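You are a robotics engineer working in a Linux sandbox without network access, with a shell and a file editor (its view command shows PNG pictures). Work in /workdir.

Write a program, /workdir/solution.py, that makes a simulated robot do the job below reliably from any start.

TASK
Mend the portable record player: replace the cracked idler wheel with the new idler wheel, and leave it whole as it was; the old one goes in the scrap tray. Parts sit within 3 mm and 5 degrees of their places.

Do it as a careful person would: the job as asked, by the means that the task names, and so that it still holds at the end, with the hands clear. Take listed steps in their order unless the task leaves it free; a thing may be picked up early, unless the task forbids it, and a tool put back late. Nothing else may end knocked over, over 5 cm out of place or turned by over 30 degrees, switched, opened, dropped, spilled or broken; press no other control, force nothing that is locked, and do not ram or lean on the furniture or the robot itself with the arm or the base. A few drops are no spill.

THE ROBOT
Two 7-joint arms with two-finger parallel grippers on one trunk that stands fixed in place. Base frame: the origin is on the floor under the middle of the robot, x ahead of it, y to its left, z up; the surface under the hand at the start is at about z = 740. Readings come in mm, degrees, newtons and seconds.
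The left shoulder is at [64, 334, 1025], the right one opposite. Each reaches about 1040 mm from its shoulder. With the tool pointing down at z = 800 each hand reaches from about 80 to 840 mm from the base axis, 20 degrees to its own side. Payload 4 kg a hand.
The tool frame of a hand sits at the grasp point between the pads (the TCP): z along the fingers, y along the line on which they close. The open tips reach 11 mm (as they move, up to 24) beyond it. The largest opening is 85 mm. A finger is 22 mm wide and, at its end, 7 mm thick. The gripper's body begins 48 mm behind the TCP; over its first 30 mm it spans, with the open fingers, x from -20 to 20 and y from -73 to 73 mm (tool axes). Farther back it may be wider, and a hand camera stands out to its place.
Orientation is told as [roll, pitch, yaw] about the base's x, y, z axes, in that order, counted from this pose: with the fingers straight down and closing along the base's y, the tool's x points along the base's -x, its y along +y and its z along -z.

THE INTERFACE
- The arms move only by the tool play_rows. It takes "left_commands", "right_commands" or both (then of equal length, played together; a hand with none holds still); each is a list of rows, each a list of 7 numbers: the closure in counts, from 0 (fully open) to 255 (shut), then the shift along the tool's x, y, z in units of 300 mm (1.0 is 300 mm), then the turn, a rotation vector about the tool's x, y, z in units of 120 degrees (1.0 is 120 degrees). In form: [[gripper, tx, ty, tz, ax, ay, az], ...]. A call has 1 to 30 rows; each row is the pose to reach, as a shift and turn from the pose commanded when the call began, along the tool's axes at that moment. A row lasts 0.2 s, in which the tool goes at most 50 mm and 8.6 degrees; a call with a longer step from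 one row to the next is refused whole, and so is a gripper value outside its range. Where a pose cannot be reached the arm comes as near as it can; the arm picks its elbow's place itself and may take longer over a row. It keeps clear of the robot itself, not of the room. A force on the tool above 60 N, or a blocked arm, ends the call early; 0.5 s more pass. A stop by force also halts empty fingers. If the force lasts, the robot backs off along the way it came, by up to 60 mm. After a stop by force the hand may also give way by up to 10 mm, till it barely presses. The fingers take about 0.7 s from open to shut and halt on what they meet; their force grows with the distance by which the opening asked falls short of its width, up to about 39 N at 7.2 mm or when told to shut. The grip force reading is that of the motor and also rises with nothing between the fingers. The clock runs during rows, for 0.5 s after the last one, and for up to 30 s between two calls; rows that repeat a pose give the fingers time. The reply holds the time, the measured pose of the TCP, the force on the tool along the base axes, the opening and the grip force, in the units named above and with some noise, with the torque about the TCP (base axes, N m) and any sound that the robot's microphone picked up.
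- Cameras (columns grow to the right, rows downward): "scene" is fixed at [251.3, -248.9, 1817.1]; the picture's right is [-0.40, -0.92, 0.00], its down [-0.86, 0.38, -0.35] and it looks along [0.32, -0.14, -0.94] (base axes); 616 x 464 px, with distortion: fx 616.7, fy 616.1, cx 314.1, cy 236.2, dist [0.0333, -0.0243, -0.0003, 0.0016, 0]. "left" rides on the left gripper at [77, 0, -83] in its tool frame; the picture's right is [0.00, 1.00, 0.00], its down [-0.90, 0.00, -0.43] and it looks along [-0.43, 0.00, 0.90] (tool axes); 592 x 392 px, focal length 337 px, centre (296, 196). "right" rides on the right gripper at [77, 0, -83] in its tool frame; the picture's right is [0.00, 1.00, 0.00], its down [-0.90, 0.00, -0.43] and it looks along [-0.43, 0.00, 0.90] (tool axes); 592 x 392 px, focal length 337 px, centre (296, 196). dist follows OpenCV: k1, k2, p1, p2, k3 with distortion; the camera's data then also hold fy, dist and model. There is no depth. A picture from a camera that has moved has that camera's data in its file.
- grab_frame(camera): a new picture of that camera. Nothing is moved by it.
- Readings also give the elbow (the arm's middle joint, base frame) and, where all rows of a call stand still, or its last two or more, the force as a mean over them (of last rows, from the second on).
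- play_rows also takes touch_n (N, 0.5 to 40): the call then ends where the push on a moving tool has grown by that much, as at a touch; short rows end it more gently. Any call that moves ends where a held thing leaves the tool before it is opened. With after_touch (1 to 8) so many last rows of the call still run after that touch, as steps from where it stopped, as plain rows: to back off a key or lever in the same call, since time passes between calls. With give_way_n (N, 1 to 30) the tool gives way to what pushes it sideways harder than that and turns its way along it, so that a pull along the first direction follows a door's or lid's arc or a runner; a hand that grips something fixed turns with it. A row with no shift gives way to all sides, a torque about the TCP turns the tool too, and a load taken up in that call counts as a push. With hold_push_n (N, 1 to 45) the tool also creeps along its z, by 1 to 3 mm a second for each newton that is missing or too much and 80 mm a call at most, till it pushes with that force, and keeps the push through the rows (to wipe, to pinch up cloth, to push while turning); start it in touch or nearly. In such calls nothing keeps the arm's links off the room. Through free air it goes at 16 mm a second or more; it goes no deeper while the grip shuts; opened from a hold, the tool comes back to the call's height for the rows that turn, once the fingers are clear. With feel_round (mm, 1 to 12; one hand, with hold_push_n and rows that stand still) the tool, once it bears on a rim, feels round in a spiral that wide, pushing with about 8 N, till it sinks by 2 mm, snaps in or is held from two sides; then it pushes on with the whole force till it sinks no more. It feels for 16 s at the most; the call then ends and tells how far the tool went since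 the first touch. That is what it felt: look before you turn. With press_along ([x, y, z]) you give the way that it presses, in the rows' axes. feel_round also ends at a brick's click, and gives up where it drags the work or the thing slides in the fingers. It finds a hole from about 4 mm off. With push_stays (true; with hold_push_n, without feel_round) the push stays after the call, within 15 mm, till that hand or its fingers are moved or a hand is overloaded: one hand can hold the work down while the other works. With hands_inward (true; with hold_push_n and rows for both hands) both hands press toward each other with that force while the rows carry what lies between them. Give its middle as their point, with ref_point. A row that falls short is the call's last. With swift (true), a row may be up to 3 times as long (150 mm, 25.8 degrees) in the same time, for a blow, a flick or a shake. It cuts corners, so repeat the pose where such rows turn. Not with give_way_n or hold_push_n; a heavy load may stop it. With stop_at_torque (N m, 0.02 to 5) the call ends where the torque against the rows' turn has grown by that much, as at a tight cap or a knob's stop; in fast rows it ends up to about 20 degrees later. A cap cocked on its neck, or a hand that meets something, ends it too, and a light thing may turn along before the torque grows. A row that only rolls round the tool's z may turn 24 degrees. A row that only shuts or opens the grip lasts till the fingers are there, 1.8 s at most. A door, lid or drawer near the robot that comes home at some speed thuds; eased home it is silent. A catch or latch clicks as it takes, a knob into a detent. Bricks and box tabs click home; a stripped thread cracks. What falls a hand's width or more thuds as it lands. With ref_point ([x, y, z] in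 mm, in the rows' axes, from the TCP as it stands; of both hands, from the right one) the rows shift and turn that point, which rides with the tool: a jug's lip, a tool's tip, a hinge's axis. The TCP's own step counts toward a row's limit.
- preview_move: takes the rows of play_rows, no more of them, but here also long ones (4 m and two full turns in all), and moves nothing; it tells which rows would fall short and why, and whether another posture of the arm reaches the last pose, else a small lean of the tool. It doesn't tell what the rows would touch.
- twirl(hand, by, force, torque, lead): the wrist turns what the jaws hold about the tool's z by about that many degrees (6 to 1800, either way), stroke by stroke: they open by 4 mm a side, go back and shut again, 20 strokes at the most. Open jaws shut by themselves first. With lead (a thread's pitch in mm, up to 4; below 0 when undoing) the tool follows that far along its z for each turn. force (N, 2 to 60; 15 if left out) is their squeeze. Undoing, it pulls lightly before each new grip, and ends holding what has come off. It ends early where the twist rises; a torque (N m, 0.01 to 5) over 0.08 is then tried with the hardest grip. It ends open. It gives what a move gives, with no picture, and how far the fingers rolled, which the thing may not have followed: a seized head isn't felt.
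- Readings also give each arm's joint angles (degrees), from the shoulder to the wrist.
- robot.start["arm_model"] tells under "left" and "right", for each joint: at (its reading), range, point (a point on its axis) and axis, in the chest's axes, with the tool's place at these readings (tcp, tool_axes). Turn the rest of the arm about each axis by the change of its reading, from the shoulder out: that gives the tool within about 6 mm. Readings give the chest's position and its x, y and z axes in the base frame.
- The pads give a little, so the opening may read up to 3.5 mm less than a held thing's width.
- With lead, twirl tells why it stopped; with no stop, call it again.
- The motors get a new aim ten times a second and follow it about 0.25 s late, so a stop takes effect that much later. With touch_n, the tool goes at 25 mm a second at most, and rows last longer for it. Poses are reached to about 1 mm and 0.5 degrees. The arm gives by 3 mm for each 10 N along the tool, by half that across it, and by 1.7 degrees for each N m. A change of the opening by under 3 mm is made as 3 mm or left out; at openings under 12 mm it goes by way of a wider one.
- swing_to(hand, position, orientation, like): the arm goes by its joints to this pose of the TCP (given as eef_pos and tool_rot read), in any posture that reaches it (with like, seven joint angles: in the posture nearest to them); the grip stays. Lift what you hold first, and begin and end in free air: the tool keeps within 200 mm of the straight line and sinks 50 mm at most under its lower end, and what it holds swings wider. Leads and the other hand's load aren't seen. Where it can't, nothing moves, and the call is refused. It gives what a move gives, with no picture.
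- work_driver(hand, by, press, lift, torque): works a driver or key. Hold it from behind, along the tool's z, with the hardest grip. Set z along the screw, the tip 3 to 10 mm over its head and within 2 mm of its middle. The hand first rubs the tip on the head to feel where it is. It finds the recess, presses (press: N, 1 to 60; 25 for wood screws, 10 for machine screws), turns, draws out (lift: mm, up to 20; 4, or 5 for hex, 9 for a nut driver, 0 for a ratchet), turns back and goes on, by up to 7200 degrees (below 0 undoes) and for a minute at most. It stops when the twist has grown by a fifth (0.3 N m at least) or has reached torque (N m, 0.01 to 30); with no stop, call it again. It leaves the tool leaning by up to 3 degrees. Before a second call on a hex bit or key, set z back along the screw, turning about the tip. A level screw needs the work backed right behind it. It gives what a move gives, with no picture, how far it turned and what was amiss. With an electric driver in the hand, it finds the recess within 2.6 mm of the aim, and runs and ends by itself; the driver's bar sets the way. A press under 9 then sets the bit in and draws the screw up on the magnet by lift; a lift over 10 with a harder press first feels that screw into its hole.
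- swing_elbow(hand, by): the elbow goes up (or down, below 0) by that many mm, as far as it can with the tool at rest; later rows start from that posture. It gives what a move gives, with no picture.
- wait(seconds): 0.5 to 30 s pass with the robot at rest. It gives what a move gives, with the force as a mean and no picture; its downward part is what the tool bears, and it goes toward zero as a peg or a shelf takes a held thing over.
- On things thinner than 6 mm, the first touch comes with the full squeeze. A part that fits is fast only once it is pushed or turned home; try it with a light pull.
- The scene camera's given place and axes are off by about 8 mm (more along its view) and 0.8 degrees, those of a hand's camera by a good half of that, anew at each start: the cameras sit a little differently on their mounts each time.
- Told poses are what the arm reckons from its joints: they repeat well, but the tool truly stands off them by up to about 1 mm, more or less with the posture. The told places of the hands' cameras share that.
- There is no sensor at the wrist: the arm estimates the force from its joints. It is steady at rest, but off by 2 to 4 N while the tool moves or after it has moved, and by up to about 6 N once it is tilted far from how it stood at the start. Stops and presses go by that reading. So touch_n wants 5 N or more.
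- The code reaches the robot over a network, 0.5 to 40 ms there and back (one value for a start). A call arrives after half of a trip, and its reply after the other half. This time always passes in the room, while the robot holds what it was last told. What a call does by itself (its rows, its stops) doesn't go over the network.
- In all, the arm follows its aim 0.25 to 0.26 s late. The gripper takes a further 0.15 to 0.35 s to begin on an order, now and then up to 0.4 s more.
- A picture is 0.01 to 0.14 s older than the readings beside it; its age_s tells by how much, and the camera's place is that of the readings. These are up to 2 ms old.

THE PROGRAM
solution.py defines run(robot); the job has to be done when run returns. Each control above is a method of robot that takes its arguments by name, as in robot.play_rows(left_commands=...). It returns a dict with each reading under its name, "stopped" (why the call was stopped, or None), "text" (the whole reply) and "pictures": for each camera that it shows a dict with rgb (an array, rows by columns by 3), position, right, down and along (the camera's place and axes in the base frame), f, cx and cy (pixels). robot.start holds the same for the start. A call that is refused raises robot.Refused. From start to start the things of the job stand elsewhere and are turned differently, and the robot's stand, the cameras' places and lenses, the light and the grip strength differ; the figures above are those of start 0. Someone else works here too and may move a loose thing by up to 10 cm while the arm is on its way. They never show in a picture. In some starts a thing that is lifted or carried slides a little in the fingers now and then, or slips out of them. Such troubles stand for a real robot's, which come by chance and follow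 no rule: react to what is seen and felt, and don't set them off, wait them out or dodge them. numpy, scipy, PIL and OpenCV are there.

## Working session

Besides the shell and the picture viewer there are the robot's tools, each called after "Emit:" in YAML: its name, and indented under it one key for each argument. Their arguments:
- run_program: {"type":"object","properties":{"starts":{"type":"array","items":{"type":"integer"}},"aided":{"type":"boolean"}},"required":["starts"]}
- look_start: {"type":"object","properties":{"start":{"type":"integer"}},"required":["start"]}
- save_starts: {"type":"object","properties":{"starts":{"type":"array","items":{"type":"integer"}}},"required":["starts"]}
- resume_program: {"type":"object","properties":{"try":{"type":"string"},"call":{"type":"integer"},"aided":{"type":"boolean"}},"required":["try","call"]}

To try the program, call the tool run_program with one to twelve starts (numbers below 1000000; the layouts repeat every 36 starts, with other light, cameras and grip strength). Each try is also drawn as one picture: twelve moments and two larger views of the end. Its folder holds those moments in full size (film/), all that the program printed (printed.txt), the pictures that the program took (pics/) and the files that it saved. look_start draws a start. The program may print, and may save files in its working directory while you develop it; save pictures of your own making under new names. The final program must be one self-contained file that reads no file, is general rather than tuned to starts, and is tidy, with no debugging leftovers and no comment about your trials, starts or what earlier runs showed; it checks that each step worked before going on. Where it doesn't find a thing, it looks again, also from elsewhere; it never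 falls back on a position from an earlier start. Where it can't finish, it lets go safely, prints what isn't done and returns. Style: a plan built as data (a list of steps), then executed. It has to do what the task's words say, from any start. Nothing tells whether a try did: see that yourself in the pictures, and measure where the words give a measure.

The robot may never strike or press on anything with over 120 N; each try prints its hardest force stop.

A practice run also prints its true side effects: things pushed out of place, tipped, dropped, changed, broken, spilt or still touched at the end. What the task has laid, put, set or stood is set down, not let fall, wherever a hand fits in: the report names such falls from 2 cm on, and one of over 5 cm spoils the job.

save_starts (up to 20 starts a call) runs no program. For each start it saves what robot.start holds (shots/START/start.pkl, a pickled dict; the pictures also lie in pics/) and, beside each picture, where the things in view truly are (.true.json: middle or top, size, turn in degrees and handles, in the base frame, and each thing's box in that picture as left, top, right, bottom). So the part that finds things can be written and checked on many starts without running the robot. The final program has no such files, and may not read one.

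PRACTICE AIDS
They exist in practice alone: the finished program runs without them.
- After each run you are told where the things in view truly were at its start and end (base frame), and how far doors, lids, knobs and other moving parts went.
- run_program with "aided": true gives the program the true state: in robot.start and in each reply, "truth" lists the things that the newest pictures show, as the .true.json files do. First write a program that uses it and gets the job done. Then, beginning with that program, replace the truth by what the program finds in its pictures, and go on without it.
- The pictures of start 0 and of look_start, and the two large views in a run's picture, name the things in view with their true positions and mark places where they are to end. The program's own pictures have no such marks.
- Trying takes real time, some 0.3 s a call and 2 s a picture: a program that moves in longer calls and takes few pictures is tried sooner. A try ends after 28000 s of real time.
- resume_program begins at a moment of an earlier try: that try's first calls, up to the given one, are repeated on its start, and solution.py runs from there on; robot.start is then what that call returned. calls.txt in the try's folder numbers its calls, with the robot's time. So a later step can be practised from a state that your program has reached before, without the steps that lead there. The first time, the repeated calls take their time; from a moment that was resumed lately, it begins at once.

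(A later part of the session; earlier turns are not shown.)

Emit:
run_program:
  starts: [45,46,47,48,49,50,51]
  aided: true

```text
start 45: the program ran to its end; ended at 894 s after 363 calls; force stops 0; side effects: none; picture: runs/025_start45/film.png
truly, at the start (base frame, mm): portable record player middle [559.0, -557.0, 801.0], turned -65.0 degrees; new idler wheel middle [661.0, -201.0, 746.0], turned -123.0 degrees; silver platter middle [547.0, -519.0, 835.0], turned -65.0 degrees; spindle cap middle [547.0, -519.0, 861.0], turned -65.0 degrees; idler scrap top [564.0, -825.0, 744.0], turned -87.0 degrees
truly, at the end (base frame, mm): portable record player middle [559.0, -557.0, 801.0], turned -64.0 degrees; new idler wheel middle [527.0, -572.0, 825.0], turned -121.0 degrees; silver platter middle [547.0, -519.0, 835.0], turned -84.0 degrees; spindle cap middle [547.0, -519.0, 861.0], turned 15.0 degrees; cracked idler wheel middle [567.0, -825.0, 750.0], turned -31.0 degrees; idler scrap top [564.0, -825.0, 744.0], turned -87.0 degrees; leaflet middle [856.0, -518.0, 873.0], turned -91.0 degrees; scrap tray middle [564.0, -825.0, 755.0], turned -87.0 degrees
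  CHAOS cap at [ 551.3 -501.7  878.5] player frame [-13.8  11.9 139.3]
pull the cap off and lay it aside: chaos
  inspect cap  [ 563.1 -460.   857.2] err [-0.1  0.   0.3] tilt 180/180
pull the cap off and lay it aside: the cap didn't come to stand where it should
  inspect cap  [ 415.5 -762.5  750.3] err [ -7.4 -71.6  -0.3] tilt 90/90
pull the cap off and lay it aside: the cap doesn't lie right on the table
pull the cap off and lay it aside: the cap isn't where it was
  inspect cap  [ 415.9 -830.6  750.2] err [ 1.  -0.1 -0.3] tilt 89/90
  CHAOS platter at [ 519.9 -471.8  878.9] player frame [-54.2  -3.6 139.7]
lift the platter off and lay it aside: chaos
  inspect platter  [ 516.5 -455.5  823.1] err [0.7 0.9 0.7] tilt 17/17
  CHAOS old wheel at [ 551.6 -623.2  879.5] player frame [ 96.1 -39.9 140.3]
put the old wheel in the scrap tray: chaos
  inspect old wheel  [ 549.1 -620.7  812.7] err [0.9 0.7 0.8] tilt 0/0
  CHAOS new wheel at [ 534.2 -441.7  829.6] player frame [-75.3  22.2  90.4]
fit the new wheel: chaos
  inspect new wheel  [ 534.2 -432.5  812.7] err [0.8 0.5 0.8] tilt 0/0
  CHAOS platter at [ 494.1 -424.3  879.7] player frame [-108.2   -6.6  140.5]
put the platter back: chaos
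  inspect platter  [ 466.  -373.   779.3] err [0.4 0.8 0.7] tilt 28/28
  CHAOS cap at [ 509.  -556.2  875.4] player frame [ 17.3 -49.7 136.2]
put the cap back: chaos
  inspect cap  [ 502.8 -560.7  840.2] err [ 0.2 -0.3  0.3] tilt 0/0
  slid cap [ 0.3 -0.1 -1.1] 0.2
The player is mended and whole; the old wheel is in the scrap tray.

start 46: the program ran to its end; ended at 674 s after 287 calls; force stops 0; side effects: none; picture: runs/025_start46/film.png
truly, at the start (base frame, mm): portable record player middle [604.0, -506.0, 801.0], turned -136.0 degrees; new idler wheel middle [571.0, -206.0, 746.0], turned 64.0 degrees; silver platter middle [636.0, -482.0, 835.0], turned -136.0 degrees; spindle cap middle [636.0, -482.0, 861.0], turned -136.0 degrees; idler scrap top [679.0, -801.0, 744.0], turned -128.0 degrees
truly, at the end (base frame, mm): portable record player middle [603.0, -506.0, 801.0], turned -135.0 degrees; new idler wheel middle [579.0, -481.0, 825.0], turned -70.0 degrees; silver platter middle [636.0, -481.0, 835.0], turned -67.0 degrees; spindle cap middle [635.0, -481.0, 861.0], turned 143.0 degrees; cracked idler wheel middle [681.0, -802.0, 750.0], turned -43.0 degrees; idler scrap top [679.0, -801.0, 744.0], turned -128.0 degrees; leaflet middle [935.0, -452.0, 873.0], turned -82.0 degrees; scrap tray middle [679.0, -801.0, 755.0], turned -128.0 degrees
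  CHAOS cap at [ 496.2 -355.1  781.6] player frame [  10.7 -188.1   41. ]
pull the cap off and lay it aside: chaos
  inspect cap  [ 500.5 -359.   740.6] err [ 0.5 -0.  -1.1] tilt 0/0
  CHAOS platter at [ 583.2 -252.6  830. ] player frame [-123.3 -200.    89.4]
lift the platter off and lay it aside: chaos
  inspect platter  [ 561.7 -255.8  740.6] err [ 0.3 -0.2 -0.6] tilt 0/0
  CHAOS old wheel at [ 632.8 -562.4  832.3] player frame [58.9 55.5 91.7]
put the old wheel in the scrap tray: chaos
  inspect old wheel  [ 624.8 -550.3  814.1] err [ 0.2 -0.7 -0.6] tilt 0/0
  CHAOS new wheel at [ 534.3 -345.6  830. ] player frame [ -23.1 -168.1   89.4]
fit the new wheel: chaos
  inspect new wheel  [ 537.2 -339.   740.6] err [-0.2 -0.  -1.1] tilt 0/0
  ! stopped in row 3 (right hand): it sank and bears again, or is held from two sides; the commanded pose is now the measure ['the right tool went since the first touch: [-1.3, 0.1, 0.0]']
  CHAOS platter at [ 589.8 -399.7  880.9] player frame [-24.7 -90.5 140.3]
put the platter back: chaos
  inspect platter  [ 538.2 -339.1  780.7] err [ 0.4 -0.6 -0.7] tilt 28/29
  slid platter [-0.4 -0.1  0.2] 0.2
  !  ['heard: thud']
  CHAOS cap at [ 530.1 -372.7  830. ] player frame [  -1.1 -151.7   89.4]
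put the cap back: chaos
  inspect cap  [ 526.  -369.2  740.6] err [ 0.  -0.8 -1.1] tilt 0/0
  slid cap [-0.2  0.  -2.6] 0.1
The player is mended and whole; the old wheel is in the scrap tray.

start 47: the program ran to its end; ended at 791 s after 329 calls; force stops 0; side effects: none; picture: runs/025_start47/film.png
truly, at the start (base frame, mm): portable record player middle [514.0, -500.0, 801.0], turned -97.0 degrees; new idler wheel middle [661.0, -162.0, 746.0], turned 10.0 degrees; silver platter middle [524.0, -461.0, 835.0], turned -97.0 degrees; spindle cap middle [524.0, -461.0, 861.0], turned -97.0 degrees; idler scrap top [542.0, -801.0, 744.0], turned -115.0 degrees
truly, at the end (base frame, mm): portable record player middle [514.0, -500.0, 801.0], turned -97.0 degrees; new idler wheel middle [479.0, -496.0, 825.0], turned -3.0 degrees; silver platter middle [524.0, -461.0, 835.0], turned -100.0 degrees; spindle cap middle [524.0, -461.0, 861.0], turned -110.0 degrees; cracked idler wheel middle [544.0, -803.0, 750.0], turned -35.0 degrees; idler scrap top [542.0, -802.0, 744.0], turned -115.0 degrees; leaflet middle [788.0, -549.0, 873.0], turned -85.0 degrees; scrap tray middle [542.0, -802.0, 755.0], turned -115.0 degrees
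  !  ['heard: thud']
  CHAOS cap at [ 541.8 -317.   829.8] player frame [-145.1   -0.6   89.8]
pull the cap off and lay it aside: chaos
  inspect cap  [ 533.2 -325.8  740. ] err [-0.2 -0.2 -0.5] tilt 0/0
  CHAOS platter at [ 521.1 -443.4  880.2] player frame [-17.1  -4.9 140.2]
lift the platter off and lay it aside: chaos
  inspect platter  [ 519.5 -436.9  839.2] err [-0.2 -0.1 -0.4] tilt 18/17
  CHAOS old wheel at [ 483.1 -514.4  854. ] player frame [ 58.2 -33.4 114. ]
put the old wheel in the scrap tray: chaos
  inspect old wheel  [ 481.5 -509.4  824.8] err [ 0.1 -0.3 -0.4] tilt 31/30
put the old wheel in the scrap tray: the part has slipped out of the fingers
  inspect old wheel  [ 476.9 -558.8  813.5] err [ 0.1 -0.2  0. ] tilt 0/0
  CHAOS new wheel at [ 506.2 -446.   879.8] player frame [-12.6 -19.3 139.8]
fit the new wheel: chaos
  inspect new wheel  [ 510.5 -443.1  827.1] err [-0.4 -0.4 -0.2] tilt 38/38
put the platter back: the platter isn't where it was
  inspect platter  [ 542.3 -173.6  740. ] err [-0.3 -0.4  0. ] tilt 0/0
  CHAOS platter at [ 563.  -264.9  829. ] player frame [-199.5   13.6   89. ]
put the platter back: chaos
  inspect platter  [ 560.2 -257.4  749.1] err [ 0.1 -0.3 -0. ] tilt 6/6
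  !  ['heard: thud']
  CHAOS cap at [ 534.3 -310.8  828.9] player frame [-150.3   -8.9   88.9]
put the cap back: chaos
  inspect cap  [ 536.7 -311.6  740. ] err [ 0.3 -0.4 -0.5] tilt 0/0
The player is mended and whole; the old wheel is in the scrap tray.

start 48: the program ran to its end; ended at 660 s after 288 calls; force stops 0; side effects: none; picture: runs/025_start48/film.png
truly, at the start (base frame, mm): portable record player middle [575.0, -265.0, 801.0], turned -81.0 degrees; new idler wheel middle [596.0, 26.0, 746.0], turned 88.0 degrees; silver platter middle [574.0, -224.0, 835.0], turned -81.0 degrees; spindle cap middle [574.0, -224.0, 861.0], turned -81.0 degrees; idler scrap top [633.0, -764.0, 744.0], turned -126.0 degrees
truly, at the end (base frame, mm): portable record player middle [575.0, -265.0, 801.0], turned -81.0 degrees; new idler wheel middle [541.0, -269.0, 825.0], turned 88.0 degrees; silver platter middle [574.0, -225.0, 835.0], turned -57.0 degrees; spindle cap middle [574.0, -224.0, 861.0], turned -97.0 degrees; cracked idler wheel middle [634.0, -765.0, 750.0], turned -63.0 degrees; idler scrap top [633.0, -764.0, 744.0], turned -126.0 degrees; leaflet middle [862.0, -416.0, 873.0], turned -98.0 degrees
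  CHAOS cap at [ 582.5 -171.9  868.2] player frame [-51.2  15.8 128.3]
pull the cap off and lay it aside: chaos
  inspect cap  [ 580.7 -182.2  840.9] err [-0.7  0.2 -0.4] tilt 0/0
  !  ['heard: thud']
  CHAOS platter at [ 533.2 -522.9  842.5] player frame [288.7 -84.6 102.6]
lift the platter off and lay it aside: chaos
  inspect platter  [ 515.4 -514.5  739.9] err [-0.4  0.5  0.1] tilt 0/0
  CHAOS old wheel at [ 544.5 -288.8  854.3] player frame [ 58.9 -39.  114.4]
put the old wheel in the scrap tray: chaos
  inspect old wheel  [ 543.7 -281.5  825.4] err [-0.5 -0.   0.1] tilt 33/33
  CHAOS new wheel at [ 564.6 -140.7  829.2] player frame [-84.6   2.6  89.3]
fit the new wheel: chaos
  inspect new wheel  [ 566.3 -137.1  813.4] err [-0.3  0.1  0.1] tilt 0/0
  CHAOS platter at [ 534.3 -424.   879.9] player frame [191.1 -68.9 140. ]
put the platter back: chaos
  inspect platter  [ 527.1 -425.9  800.6] err [-0.8  0.5  0.4] tilt 45/46
  CHAOS cap at [ 583.2 -172.5  867.4] player frame [-50.5  16.3 127.5]
put the cap back: chaos
  inspect cap  [ 585.9 -165.2  840.9] err [-0.9  0.2 -0.4] tilt 0/0
The player is mended and whole; the old wheel is in the scrap tray.

start 49: the program ran to its end; ended at 891 s after 368 calls; force stops 0; side effects: none; picture: runs/025_start49/film.png
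truly, at the start (base frame, mm): portable record player middle [567.0, -352.0, 801.0], turned -105.0 degrees; new idler wheel middle [706.0, -131.0, 746.0], turned 2.0 degrees; silver platter middle [582.0, -315.0, 835.0], turned -105.0 degrees; spindle cap middle [582.0, -315.0, 861.0], turned -105.0 degrees; idler scrap top [725.0, -717.0, 744.0], turned -108.0 degrees
truly, at the end (base frame, mm): portable record player middle [567.0, -352.0, 801.0], turned -105.0 degrees; new idler wheel middle [533.0, -342.0, 825.0], turned 117.0 degrees; silver platter middle [582.0, -315.0, 835.0], turned -124.0 degrees; spindle cap middle [582.0, -315.0, 861.0], turned -91.0 degrees; cracked idler wheel middle [726.0, -718.0, 750.0], turned -53.0 degrees; idler scrap top [726.0, -717.0, 744.0], turned -108.0 degrees; leaflet middle [853.0, -371.0, 873.0], turned -86.0 degrees
  CHAOS cap at [ 513.7 -480.1  879.8] player frame [177.7 -23.7 139.7]
pull the cap off and lay it aside: chaos
  inspect cap  [ 513.  -474.   813.6] err [-0.  -0.  -0.1] tilt 0/0
  CHAOS platter at [ 585.4 -297.   880.4] player frame [-17.7  -1.9 140.3]
lift the platter off and lay it aside: chaos
  inspect platter  [ 585.8 -297.6  840.2] err [-0.2  0.4 -0.4] tilt 18/18
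  CHAOS old wheel at [ 541.6 -380.5  879.7] player frame [ 74.3 -22.5 139.6]
put the old wheel in the scrap tray: chaos
  inspect old wheel  [ 537.9 -372.1  813.6] err [0.1 0.1 0.9] tilt 0/3
  slid old wheel [ 0.2 -0.1 -1.1] 1.9
  CHAOS new wheel at [ 519.7 -186.8  829.6] player frame [-107.1  -93.9   89.5]
fit the new wheel: chaos
  inspect new wheel  [ 540.2 -134.8  753.1] 
fit the new wheel: the new wheel sat askew in the hand and has to be taken afresh
  inspect new wheel  [ 537.  -714.8  740.1] err [-0.  -0.2 -0.6] tilt 0/0
  CHAOS platter at [ 556.9 -153.7  830.5] player frame [-148.7  -66.5   90.4]
put the platter back: chaos
  inspect platter  [ 548.3 -154.5  781.3] err [-0.5  0.3  0.8] tilt 29/30
  CHAOS cap at [ 574.6 -331.2  879.6] player frame [ 18.1  -3.4 139.5]
put the cap back: chaos
  inspect cap  [ 572.  -338.5  852.3] err [-0.2  0.5 -1.2] tilt 91/90
put the cap back: the cap sat askew in the hand and has to be taken afresh
put the cap back: the cap isn't where it was
  inspect cap  [ 632.5 -174.7  740.1] err [-0.5 -0.3 -0.6] tilt 0/0
The player is mended and whole; the old wheel is in the scrap tray.

start 50: the program ran to its end; ended at 801 s after 334 calls; force stops 0; side effects: none; picture: runs/025_start50/film.png
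truly, at the start (base frame, mm): portable record player middle [634.0, -337.0, 801.0], turned -121.0 degrees; new idler wheel middle [820.0, -2.0, 746.0], turned -2.0 degrees; silver platter middle [659.0, -305.0, 835.0], turned -121.0 degrees; spindle cap middle [659.0, -305.0, 861.0], turned -121.0 degrees; idler scrap top [694.0, -633.0, 744.0], turned -58.0 degrees
truly, at the end (base frame, mm): portable record player middle [633.0, -337.0, 801.0], turned -120.0 degrees; new idler wheel middle [603.0, -319.0, 825.0], turned -91.0 degrees; silver platter middle [658.0, -304.0, 835.0], turned 125.0 degrees; spindle cap middle [658.0, -305.0, 861.0], turned -92.0 degrees; cracked idler wheel middle [695.0, -634.0, 750.0], turned -150.0 degrees; idler scrap top [695.0, -633.0, 744.0], turned -58.0 degrees; leaflet middle [933.0, -387.0, 873.0], turned -89.0 degrees; scrap tray middle [695.0, -633.0, 755.0], turned -58.0 degrees
  !  ['heard: thud']
  CHAOS cap at [ 566.  -262.7  855.2] player frame [  11.  -101.2  115.8]
pull the cap off and lay it aside: chaos
  inspect cap  [ 430.7 -206.4  756.4] err [0.3 0.4 0.1] tilt 180/180
  slid cap [ 0.1 -0.  -2.4] 2.4
  inspect cap  [ 474.8 -218.8  750.4] err [ 0.3  0.3 -0.4] tilt 90/90
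pull the cap off and lay it aside: the cap doesn't lie right on the table
  CHAOS platter at [ 626.4 -235.1  879.4] player frame [-44.2 -61.7 140. ]
lift the platter off and lay it aside: chaos
  inspect platter  [ 622.9 -242.8  826.6] err [0.2 0.1 0.1] tilt 17/17
  CHAOS old wheel at [ 558.4 -484.7  879.3] player frame [205.4   6.3 139.9]
put the old wheel in the scrap tray: chaos
  inspect old wheel  [ 483.6 -581.   739.4] err [0.4 0.  0.1] tilt 0/0
  CHAOS new wheel at [ 561.  -302.2  846.2] player frame [ 46.8 -84.  106.8]
fit the new wheel: chaos
  inspect new wheel  [ 563.3 -288.5  812.9] err [0.7 0.5 0.6] tilt 0/0
  CHAOS platter at [ 646.5 -300.6  879.9] player frame [  2.1 -11.2 140.5]
put the platter back: chaos
  inspect platter  [ 643.9 -300.8  840.2] err [-0.6 -0.1  0.7] tilt 19/19
  slid platter [-1.6 -0.3  0.5] 0.6
  CHAOS cap at [ 534.8 -197.3  829. ] player frame [ -30.3 -159.7   89.6]
put the cap back: chaos
  inspect cap  [ 527.  -196.3  739.4] err [0.  0.3 0.1] tilt 0/0
The player is mended and whole; the old wheel is in the scrap tray.

start 51: the program ran to its end; ended at 760 s after 333 calls; force stops 0; side effects: none; picture: runs/025_start51/film.png
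truly, at the start (base frame, mm): portable record player middle [498.0, -525.0, 801.0], turned -93.0 degrees; new idler wheel middle [650.0, -256.0, 746.0], turned 120.0 degrees; silver platter middle [505.0, -485.0, 835.0], turned -93.0 degrees; spindle cap middle [505.0, -485.0, 861.0], turned -93.0 degrees; idler scrap top [555.0, -793.0, 744.0], turned -109.0 degrees
truly, at the end (base frame, mm): portable record player middle [498.0, -525.0, 801.0], turned -93.0 degrees; new idler wheel middle [463.0, -523.0, 825.0], turned 124.0 degrees; silver platter middle [505.0, -486.0, 835.0], turned -93.0 degrees; spindle cap middle [505.0, -485.0, 861.0], turned -119.0 degrees; cracked idler wheel middle [560.0, -796.0, 750.0], turned -43.0 degrees; idler scrap top [555.0, -794.0, 744.0], turned -109.0 degrees; leaflet middle [804.0, -551.0, 873.0], turned -90.0 degrees; scrap tray middle [555.0, -794.0, 755.0], turned -109.0 degrees
  CHAOS cap at [ 479.2 -553.8  879.4] player frame [ 69.4 -22.1 139.5]
pull the cap off and lay it aside: chaos
  inspect cap  [ 490.  -549.7  840.9] err [ 0.   0.7 -0.4] tilt 0/0
  CHAOS platter at [ 511.9 -449.2  880. ] player frame [-36.9   4.8 140.1]
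lift the platter off and lay it aside: chaos
  inspect platter  [ 513.7 -417.1  824.1] err [-0.   1.   0.7] tilt 18/17
  CHAOS old wheel at [ 463.9 -560.2  879.8] player frame [ 76.7 -36.9 139.9]
put the old wheel in the scrap tray: chaos
  inspect old wheel  [ 463.7 -544.4  822.8] err [0.3 0.2 0.3] tilt 26/25
  CHAOS new wheel at [ 463.2 -522.9  879.9] player frame [ 39.4 -39.8 140. ]
fit the new wheel: chaos
  inspect new wheel  [ 466.5 -516.4  828.3] err [ 0.4  0.8 -0. ] tilt 43/42
fit the new wheel: the new wheel sat askew in the hand and has to be taken afresh
  CHAOS platter at [ 508.  -467.8  879.8] player frame [-18.1   1.9 139.9]
put the platter back: chaos
  inspect platter  [ 508.6 -466.7  839.2] err [-0.5  0.7  0.6] tilt 17/18
  CHAOS cap at [ 439.6 -656.   880. ] player frame [173.7 -55.9 140.1]
put the cap back: chaos
  inspect cap  [ 442.4 -660.1  813.4] err [-0.4  0.1  0.1] tilt 0/0
put the cap back: the cap sat askew in the hand and has to be taken afresh
The player is mended and whole; the old wheel is in the scrap tray.
```

```bash
cd /workdir; ls; cat mk.sh; wc -l src/*; cat src/a_head.py src/b_shapes.py
```

```text
base.py
cal.pkl
cal0.py
cal1.py
cal2.py
cal3.pkl
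chaos.py
dev.py
dim.py
e1.py
e2.py
e3.py
e4.py
e5.py
e6.py
e7.py
ed.py
final.py
mk.sh
mkres.sh
mont.py
off.py
ov.py
pics
rect0.py
res.py
runs
shots
show.py
solution.py
src
src_v1
start0
t1.py
t10.py
t11.py
t12.py
t13.py
t14.py
t15.py
t16.py
t17.py
t18.py
t19.py
t2.py
t20.py
t21.py
t3.py
t4.py
t5.py
t6.py
t7.py
t8.py
t9.py
tab.py
#!/bin/bash
cd /workdir; cat src/[a-g]_*.py > final.py
if [ "$1" = final ]; then cp final.py solution.py; else cat final.py dev.py $1 > solution.py; fi
python3 -c "exec(open('/workdir/final.py').read())" && wc -l final.py
   93 src/a_head.py
  107 src/b_shapes.py
  249 src/c_vision.py
  175 src/d_hand.py
  103 src/e_ground.py
  595 src/f_job.py
   42 src/g_plan.py
 1364 total
"""Mend the portable record player: swap its cracked idler wheel for the new one.

The right hand does the work and finds everything with its own camera, by fitting
the outlines of the parts to the edges in its pictures.  Units: mm, degrees, newtons.
"""
from contextlib import suppress
from dataclasses import dataclass, field
from itertools import product

import cv2
import numpy as np
from scipy.ndimage import (binary_closing, binary_dilation, binary_opening, distance_transform_edt, label,
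                           map_coordinates, maximum_filter1d)
from scipy.spatial.transform import Rotation

UP = np.array([0.0, 0.0, 1.0])
LIGHT, YELLOW, RED = range(3)          # colour channels in which an edge shows


class Trouble(Exception):
    """A step went wrong in a way that looking and trying again may mend."""


def turn(rotation_vector):
    return Rotation.from_rotvec(rotation_vector, degrees=True).as_matrix()


def heading(degrees):
    return np.array([np.cos(np.radians(degrees)), np.sin(np.radians(degrees)), 0.0])


def azimuth(vector):
    return float(np.degrees(np.arctan2(vector[1], vector[0])))


def unit(vectors):
    return vectors / (np.linalg.norm(vectors, axis=-1, keepdims=True) + 1e-9)


def gap(a, b):
    """Level distance between two points."""
    return float(np.hypot(a[0] - b[0], a[1] - b[1]))


def at_height(point, z):
    return np.array([point[0], point[1], z], float)


def tip_reach(opening):
    """How far the fingertips stand beyond the TCP at this opening."""
    return float(np.interp(opening, [0, 22, 36, 44, 60, 85], [24.0, 23.9, 22.7, 21.7, 18.6, 10.8]))


@dataclass
class Pose:
    """Where a thing's foot is and how its axes lie; score is the share of its outline that was seen."""
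    place: np.ndarray = field(default_factory=lambda: np.zeros(3))
    axes: np.ndarray = field(default_factory=lambda: np.eye(3))
    score: float = 0.0

    def outward(self, points):
        return self.place + np.asarray(points, float) @ self.axes.T

    def inward(self, points):
        return (np.asarray(points, float) - self.place) @ self.axes

    def carry(self, inner):
        return Pose(self.outward(inner.place), self.axes @ inner.axes, inner.score)

    def relate(self, outer):
        return Pose(self.inward(outer.place), self.axes.T @ outer.axes, outer.score)

    def nudged(self, change, axes):
        """Shifted along these axes and turned about them."""
        return Pose(self.place + axes @ change[:3], turn(axes @ change[3:6]) @ self.axes, self.score)

    def raised(self, by):
        return Pose(self.place + by * UP, self.axes, self.score)

    @property
    def yaw(self):
        return azimuth(self.axes[:, 0])

    @property
    def tilt(self):
        return float(np.degrees(np.arccos(np.clip(self.axes[2, 2], -1, 1))))

    @property
    def hinge(self):
        """The level line about which it is tilted."""
        return heading(azimuth(self.axes[:, 2]) + 90)


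# ---------------------------------------------------------------- outlines
# An outline is a list of pieces.  Given the eye in the thing's own frame, a piece
# gives rows of: point, direction along the edge, outward direction, channel, and
# the sign of the channel's step going outward (0: either way).

BOTTOM, SIDE, BEVEL, TOP = -90, 0, 45, 90              # faces of a round thing, by the rise of their normals


def edge_rows(points, along, outward, channel, sign):
    columns = [np.broadcast_to(c, points.shape) for c in (points, along, outward)]
    return np.hstack(columns + [np.broadcast_to([channel, sign], (len(points), 2))])


def ring(radius, z, channel, sign, count, faces=(), at=(0, 0)):
    """A circle round the axis.  With faces, it shows where just one of them is turned to the eye."""
    angles = (np.arange(count) + 0.5) * 2 * np.pi / count
    radial = np.stack([np.cos(angles), np.sin(angles), 0 * angles], 1)
    normals = [radial * np.cos(np.radians(face)) + UP * np.sin(np.radians(face)) for face in faces]
    points = np.array([*at, z]) + radius * radial
    rows = edge_rows(points, np.cross(UP, radial), sum(normals) if len(faces) > 1 else radial, channel, sign)

    def piece(eye):
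        return rows[sum(((eye - points) * normal).sum(1) > 0 for normal in normals) == 1] if faces else rows
    return piece


def wall(radius, low, high, channel, sign, count, at=(0, 0)):
    """The two side edges of an upright cylinder."""
    def piece(eye):
        toward = eye[:2] - at
        if np.hypot(*toward) < radius + 0.15 * abs(eye[2] - high):
            return np.zeros((0, 11))
        middle, spread = azimuth(toward), np.degrees(np.arccos(radius / np.hypot(*toward)))
        axis = np.linspace([*at, low], [*at, high], count + 2)[1:-1]
        sides = [heading(middle + spread), heading(middle - spread)]
        return np.vstack([edge_rows(axis + radius * s, UP, s, channel, sign) for s in sides])
    return piece


def line(start, end, channel, sign, count, side=None):
    """A level edge whose outside lies to the right of start -> end."""
    points = np.linspace(start, end, count).astype(float)
    along = unit(points[-1] - points[0])
    outward = np.cross(along, UP)
    rows = edge_rows(points, along, outward, channel, sign)

    def piece(eye):
        near = (eye - points[0]) @ outward > 0
        return rows if side is None or near == (side == "near") else rows[:0]
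    return piece


def frame(middle, half, corner, z, channel, sign, count, side=None):
    """The straight parts of a level rectangle with rounded corners."""
    pieces = []
    for k in range(4):
        outward, along = heading(90 * k), heading(90 * k + 90)
        centre = np.array([*middle, z]) + half[k % 2] * outward
        reach = (half[1 - k % 2] - corner) * along
        pieces.append(line(centre - reach, centre + reach, channel, sign, count, side))
    return pieces


def box_points(x, y, z):
    return np.array([[a, b, c] for a in x for b in y for c in z], float)


def drum_points(radius, heights, at=(0, 0)):
    return np.array([[*at, z] + radius * heading(a) for a in range(0, 360, 15) for z in heights])


# The player's frame: origin on the table under the spindle, x toward the tone arm.
BODY_MIDDLE, BODY_HALF = (40.0, -5.0), (150.0, 110.0)
DECK, CAP_TOP = 73.5, 129.6
MAT = 23.0                             # the top of the platter over its foot
PIN, PULLEY = (40.0, -40.0), (13.4, -48.8)
TRAY_HALF, TRAY_FLOOR, TRAY_RIM = (65.0, 50.0), 4.0, 30.0

BODY = box_points((-110, 190), (-115, 105), (0, DECK))
TONE_ARM = box_points((130, 160), (-86, 82), (DECK, 124))
PLAYER_SOLIDS = [BODY, TONE_ARM, drum_points(11, (DECK, 96)), drum_points(4, (DECK, 124)),
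                 drum_points(4, (DECK, 91), at=PULLEY), drum_points(3, (DECK, 93), at=PIN)]
TRAY_SOLIDS = [box_points(x, y, (0, TRAY_RIM)) for x, y in (
    ((-65, 65), (47, 50)), ((-65, 65), (-50, -47)), ((62, 65), (-50, 50)), ((-65, -62), (-50, 50)))]

PLAYER_EDGES = frame(BODY_MIDDLE, (142.3, 102.2), 10, 73.0, RED, 1, 24)
TRAY_EDGES = (frame((0, 0), TRAY_HALF, 10, TRAY_RIM, RED, -1, 12, "far")
              + frame((0, 0), TRAY_HALF, 10, 8.0, RED, -1, 12, "near")[0::2]
              + frame((0, 0), TRAY_HALF, 10, 25.0, RED, -1, 12, "near")[1::2])          # a label covers the long wall
TRAY_BRIM = np.vstack([box_points(range(-52, 53, 8), (-48, 48), (29,)), box_points((-63, 63), range(-36, 37, 8), (29,))])
MAT_EDGES = [
    ring(79.0, 22.0, LIGHT, 1, 96, [SIDE]), ring(79.0, MAT, LIGHT, 1, 96, [SIDE, TOP]),
    ring(26.0, MAT, LIGHT, -1, 48, [SIDE])]
PLATTER_EDGES = MAT_EDGES + [ring(4.0, 34.0, LIGHT, 1, 20), ring(18.5, 34.0, LIGHT, -1, 40, [SIDE, TOP])]
CAP_EDGES = [
    ring(10.6, 0.0, LIGHT, 1, 32, [BOTTOM, SIDE]), wall(10.6, 0.0, 15.3, LIGHT, 1, 4),
    ring(10.6, 15.3, LIGHT, 1, 32, [SIDE, BEVEL]), ring(9.0, 17.0, LIGHT, 1, 32, [BEVEL, TOP]),
    ring(4.0, 0.0, LIGHT, 1, 14, [BOTTOM])]


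def wheel_edges(brass):
    """The outline of an idler wheel; brass is the channel in which its disc stands out from its tyre."""
    return [ring(21.9, 0.0, LIGHT, 1, 20, [BOTTOM, SIDE]), ring(21.9, 8.6, LIGHT, 1, 20, [SIDE, TOP]),
            ring(17.5, 9.0, brass, -1, 48, [TOP]), ring(3.2, 13.0, brass, 1, 14, [TOP]),
            ring(17.5, 0.0, brass, -1, 48, [BOTTOM]), ring(3.2, 0.0, brass, 1, 14, [BOTTOM])]
```

```bash
cd /workdir; cat src/c_vision.py
```

```text
# ---------------------------------------------------------------- vision

def camera_pose(picture):
    axes = np.stack([picture[k] for k in ("right", "down", "along")], 1)
    return Pose(np.array(picture["position"], float), Rotation.from_matrix(axes).as_matrix())


class View:
    """A picture of the hand camera, with the hand's pose when it was taken."""

    def __init__(self, picture, tool, camera, opening, mount):
        self.tool, self.told, self.opening = tool, tool.carry(camera), opening
        self.focal = np.array([picture["f"], picture.get("fy", picture["f"])], float)
        self.centre = np.array([picture["cx"], picture["cy"]], float) - 0.5
        rgb = np.asarray(picture["rgb"], np.float32)
        if picture.get("dist") is not None:
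            matrix = np.diag([*self.focal, 1.0])
            matrix[:2, 2] = self.centre
            rgb = cv2.undistort(rgb, matrix, np.array(picture["dist"], float))
        self.rgb = cv2.GaussianBlur(rgb, (0, 0), 0.7)
        r, g, b = np.moveaxis(self.rgb, 2, 0)
        self.channels = np.stack([(r + g + b) / 3, (r + g) / 2 - b, r - g])
        self.slope_cache = {}
        self.set_mount(mount)
        self.clear = np.ones(rgb.shape[:2], np.uint8)
        self.hide_fingers()

    def set_mount(self, mount):
        """Put the camera where it truly sits: a shift and a turn from its told pose."""
        self.camera = self.told.carry(Pose(np.array(mount[:3]), turn(mount[3:6])))

    def hide(self, points):
        hull = cv2.convexHull(np.int32(np.clip(self.project(points), -3000, 3000)))
        cv2.fillConvexPoly(self.clear, hull, 0)

    def hide_fingers(self):
        pad, tip = self.opening / 2, tip_reach(self.opening)
        for side in (1, -1):
            finger = np.vstack([box_points((-12, 12), (pad - 1.5, pad + 9), (tip + 2,)),
                                box_points((-15, 17), (pad - 1.5, pad + 23), (tip - 22, tip - 60))])
            knuckle = box_points((-20, 21), (pad - 4, pad + 45), (tip - 44, tip - 70))
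            for points in (finger, knuckle):
                self.hide(self.tool.outward(points * [1, side, 1]))

    def project(self, points):
        seen = self.camera.inward(points)
        return self.centre + self.focal * seen[..., :2] / np.maximum(seen[..., 2:], 1.0)

    def shows(self, pixels, margin=3):
        height, width = self.clear.shape
        u, v = np.moveaxis(np.rint(pixels).astype(int), -1, 0)
        inside = (u >= margin) & (v >= margin) & (u < width - margin) & (v < height - margin)
        return inside & (self.clear[np.clip(v, 0, height - 1), np.clip(u, 0, width - 1)] > 0)

    def colours(self, points):
        """The colours of those of the points that show."""
        pixels = self.project(points)
        u, v = np.rint(pixels[self.shows(pixels)]).astype(int).T
        return self.rgb[v, u]

    def outline(self, edges, pose):
        """The outline's points, their pixels, their outward normals there, channels and signs."""
        eye = pose.inward(self.camera.place)
        rows = np.vstack([piece(eye) for piece in edges])
        points = rows[:, :3]
        pixels, ahead, beyond = (self.project(pose.outward(points + step))
                                 for step in (0, 0.1 * rows[:, 3:6], 0.1 * rows[:, 6:9]))
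        normals = unit((ahead - pixels)[:, ::-1] * [1, -1])
        normals *= np.where(((beyond - pixels) * normals).sum(1) < 0, -1, 1)[:, None]
        return points, pixels, normals, rows[:, 9].astype(int), rows[:, 10]

    def slopes(self, grain):
        """Gradients of the channels that depend little on the light, none longer than one."""
        if grain not in self.slope_cache:
            r, g, b = np.moveaxis(np.log(cv2.GaussianBlur(self.rgb, (0, 0), 0.75 * grain) + 14), 2, 0)
            fields = []
            for image, faint in (((r + g + b) / 3, 0.05), ((r + g) / 2 - b, 0.03), (r - g, 0.02)):
                slope = np.stack(np.gradient(image)[::-1], -1) * grain
                fields.append(slope / np.sqrt((slope ** 2).sum(-1, keepdims=True) + faint ** 2))
            self.slope_cache[grain] = np.stack(fields)
        return self.slope_cache[grain]

    def match(self, edges, pose, reach):
        """Look for the edge across each visible point of the outline, up to reach pixels away."""
        everything = self.outline(edges, pose)
        visible = self.shows(everything[1])
        points, pixels, normals, channel, sign = (a[visible] for a in everything)
        steps = np.arange(-reach - 1.0, reach + 1.01, 0.5)
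        probes = pixels[:, None] + steps[:, None] * normals[:, None]
        where = [np.broadcast_to(channel[:, None], probes.shape[:2]), probes[..., 1], probes[..., 0]]
        values = map_coordinates(self.channels, where, order=1, mode="nearest")
        rise = values[:, 3:] - values[:, :-3]
        rise = np.where(sign[:, None] == 0, abs(rise), rise * sign[:, None])
        offsets = steps[:-3] + 0.75
        peaks = (rise[:, 1:-1] >= rise[:, :-2]) & (rise[:, 1:-1] > rise[:, 2:])
        merit = np.where(peaks, rise[:, 1:-1], 0) / (1 + (offsets[1:-1] / reach) ** 2)
        rows, best = np.arange(len(points)), merit.argmax(1) + 1
        before, top, after = (rise[rows, best + k] for k in (-1, 0, 1))
        shift = offsets[best] + 0.25 * (before - after) / np.minimum(before - 2 * top + after, -1e-6)
        where = [np.zeros(len(points)), pixels[:, 1], pixels[:, 0]]
        brightness = map_coordinates(self.channels, where, order=1, mode="nearest")
        found = (merit.max(1) > 0) & (top > 2.5 + 0.03 * brightness)
        spots = pixels + shift[:, None] * normals
        return Match(self, points[found], spots[found], normals[found], len(points), len(visible))


@dataclass
class Match:
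    """Points of an outline, paired with the edge spots found for them in a view."""
    view: View
    points: np.ndarray
    spots: np.ndarray
    normals: np.ndarray
    visible: int
    total: int

    def misses(self, pose):
        return ((self.view.project(pose.outward(self.points)) - self.spots) * self.normals).sum(1)


def solve(misses, start, spread, tolerance):
    """Robust least squares; spread tells how far each unknown may stray from zero (0: held)."""
    values, free = np.array(start, float), np.flatnonzero(spread)
    stiffness = np.diag(1 / np.asarray(spread, float)[free] ** 2)
    for _ in range(4):
        now = misses(values)
        slopes = np.stack([(misses(values + 0.01 * np.eye(len(values))[k]) - now) / 0.01 for k in free], 1)
        weighted = slopes.T / (1 + (now / tolerance) ** 2) ** 2
        values[free] -= np.linalg.solve(weighted @ slopes + stiffness, weighted @ now + stiffness @ values[free])
    return values


SLIDE = (30, 30, 0, 0, 0, 0)           # freedoms of a fit: shifts, then turns
SLIDE_AND_TURN = (30, 30, 0, 0, 0, 10)
SETTLE = (30, 30, 0.4, 0, 0, 0)
SHIFT = (30, 30, 30, 0, 0, 0)
SHIFT_AND_TIP = (30, 30, 30, 10, 10, 0)
FREE = (30, 30, 30, 10, 10, 10)
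ON_THE_PADS = (10, 0.3, 10, 0, 2, 0)
STILL = (0.01, 0.01, 0, 0, 0, 0)


def count_hits(matches, pose):
    """How many points of the outline lie on edges, and how many show.  One view of three may be blocked."""
    counts = [((abs(m.misses(pose)) < 1.2).sum(), m.visible) for m in matches if m.visible]
    counts.sort(key=lambda count: count[0] / count[1])
    return np.sum([(0, 0)] + counts[len(counts) // 3:], 0)


def fit(views, edges, guess, freedoms=SLIDE, reach=6, axes=np.eye(3)):
    """The pose near the guess at which the outline lies best on the edges of the views."""
    change = np.zeros(6)
    for span in (reach, max(reach / 2, 3), 3, 2):
        matches = [view.match(edges, guess.nudged(change, axes), span) for view in views]
        change = solve(lambda c: np.concatenate([m.misses(guess.nudged(c, axes)) for m in matches]),
                       change, freedoms, span / 2)
    pose = guess.nudged(change, axes)
    hits, visible = count_hits(matches, pose)
    pose.score = hits / max(visible, 0.5 * matches[0].total)
    return pose


def evidence(views, edges, pose):
    """Hits less misses: unlike the score, that gives credit for marks which show in this pose alone."""
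    matches = [view.match(edges, pose, 2) for view in views]
    return sum(2 * (abs(m.misses(pose)) < 1.0).sum() - m.visible for m in matches)


def by_score(poses):
    return sorted(poses, key=lambda pose: -pose.score)


def scan(view, edges, middle, radius, lies=(Pose(),), grain=1.5, keep=4):
    """The most promising poses of an outline that lies in one of these ways in a level square round middle."""
    slopes, best = view.slopes(grain), []
    height, width = view.clear.shape
    count = int(np.ceil(radius / 60))
    half = radius / count
    middles = (2 * np.arange(count) + 1 - count) * half
    for tile in middle + box_points(middles, middles, (0,)):
        pixel = view.project(tile)
        scale = np.linalg.norm(tile - view.camera.place) / view.focal[0]
        if (abs(pixel - view.centre) > view.centre + 1.5 * half / scale + 60).any():
            continue
        steps = np.linspace(-half, half, int(2 * half / (0.9 * grain * scale)) + 2)
        shifts = np.stack([*np.meshgrid(steps, steps), np.zeros((len(steps),) * 2)], -1).reshape(-1, 3)
        for lie in lies:
            pose = Pose(tile).carry(lie)
            points, _, normals, channel, sign = view.outline(edges, pose)
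            pixels = view.project(pose.outward(points) + shifts[:, None])
            visible = view.shows(pixels)
            u, v = np.moveaxis(np.clip(np.rint(pixels).astype(int), 0, [width - 1, height - 1]), -1, 0)
            agreement = (slopes[channel, v, u] * normals).sum(-1) * sign * visible
            scores = agreement.sum(1) / np.maximum(visible.sum(1), 0.7 * len(points))
            best.append(Pose(pose.place + shifts[scores.argmax()], pose.axes, scores.max()))
    chosen = []
    for pose in by_score(best):
        if len(chosen) < keep and all(gap(pose.place, other.place) > 10 for other in chosen):
            chosen.append(pose)
    return chosen


def detect(views, edges, middle, radius, lies=(Pose(),), grain=1.5, freedoms=SLIDE):
    """Poses of an outline near middle, with the one that fits all the views best first."""
    guesses = [guess for view in views for guess in scan(view, edges, middle, radius, lies, grain)]
    return by_score(fit(views, edges, guess, freedoms, 2 + 2 * grain) for guess in guesses)


def make_out(views, view, edges, middle, radius, lies, grain):
    """Poses of an outline that lies anyhow near middle: begun in one view, finished in all."""
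    guesses = [guess for lie in lies for guess in scan(view, edges, middle, radius, [lie], grain, 1)]
    guesses = guesses[:2] + by_score(guesses[2:])[:3]
    return [fit(views, edges, start, FREE, 10) for guess in guesses for start in (guess, fit([view], edges, guess, FREE))]


def yaws(low, high, step):
    return [Pose(axes=turn(angle * UP)) for angle in np.arange(low, high, step)]


def tipped(*tilts):
    """Axes of a round thing that is tipped by these angles, to all sides."""
    return [turn(tilt * heading(side)) for tilt in tilts for side in range(0, 360, 30 if tilt % 180 else 360)]


def calibrate(views, platter):
    """The camera's mount and the platter's pose, from views of the platter from several sides."""
    values = np.zeros(9)

    def misses(v):
        for view in views:
            view.set_mount(v[:6])
        return np.concatenate([m.misses(Pose(platter.place + v[6:])) for m in matches])

    own_poses = []
    for view in views:
        view.set_mount(values[:6])
        found = [pose for rise in (-16, -8, 0, 8, 16)
                 for pose in detect([view], MAT_EDGES, platter.place + rise * UP, 26, grain=3, freedoms=SHIFT_AND_TIP)]
        own_poses.append(by_score(found + [Pose(platter.place)])[0])
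    matches = [view.match(MAT_EDGES, pose, 2) for view, pose in zip(views, own_poses) if pose.score > 0.5]
    if len(matches) < len(views) - 1:
        raise Trouble("the platter shows too badly to check the camera on it")
    for tolerance in (30, 5, 1.5, 1.0):
        values = solve(misses, values, (6, 6, 6, 0.4, 0.4, 0.4, 30, 30, 0), tolerance)
    if np.median(abs(misses(values))) > 0.8:
        raise Trouble("the views of the platter disagree")
    return values[:6], Pose(platter.place + values[6:])
```

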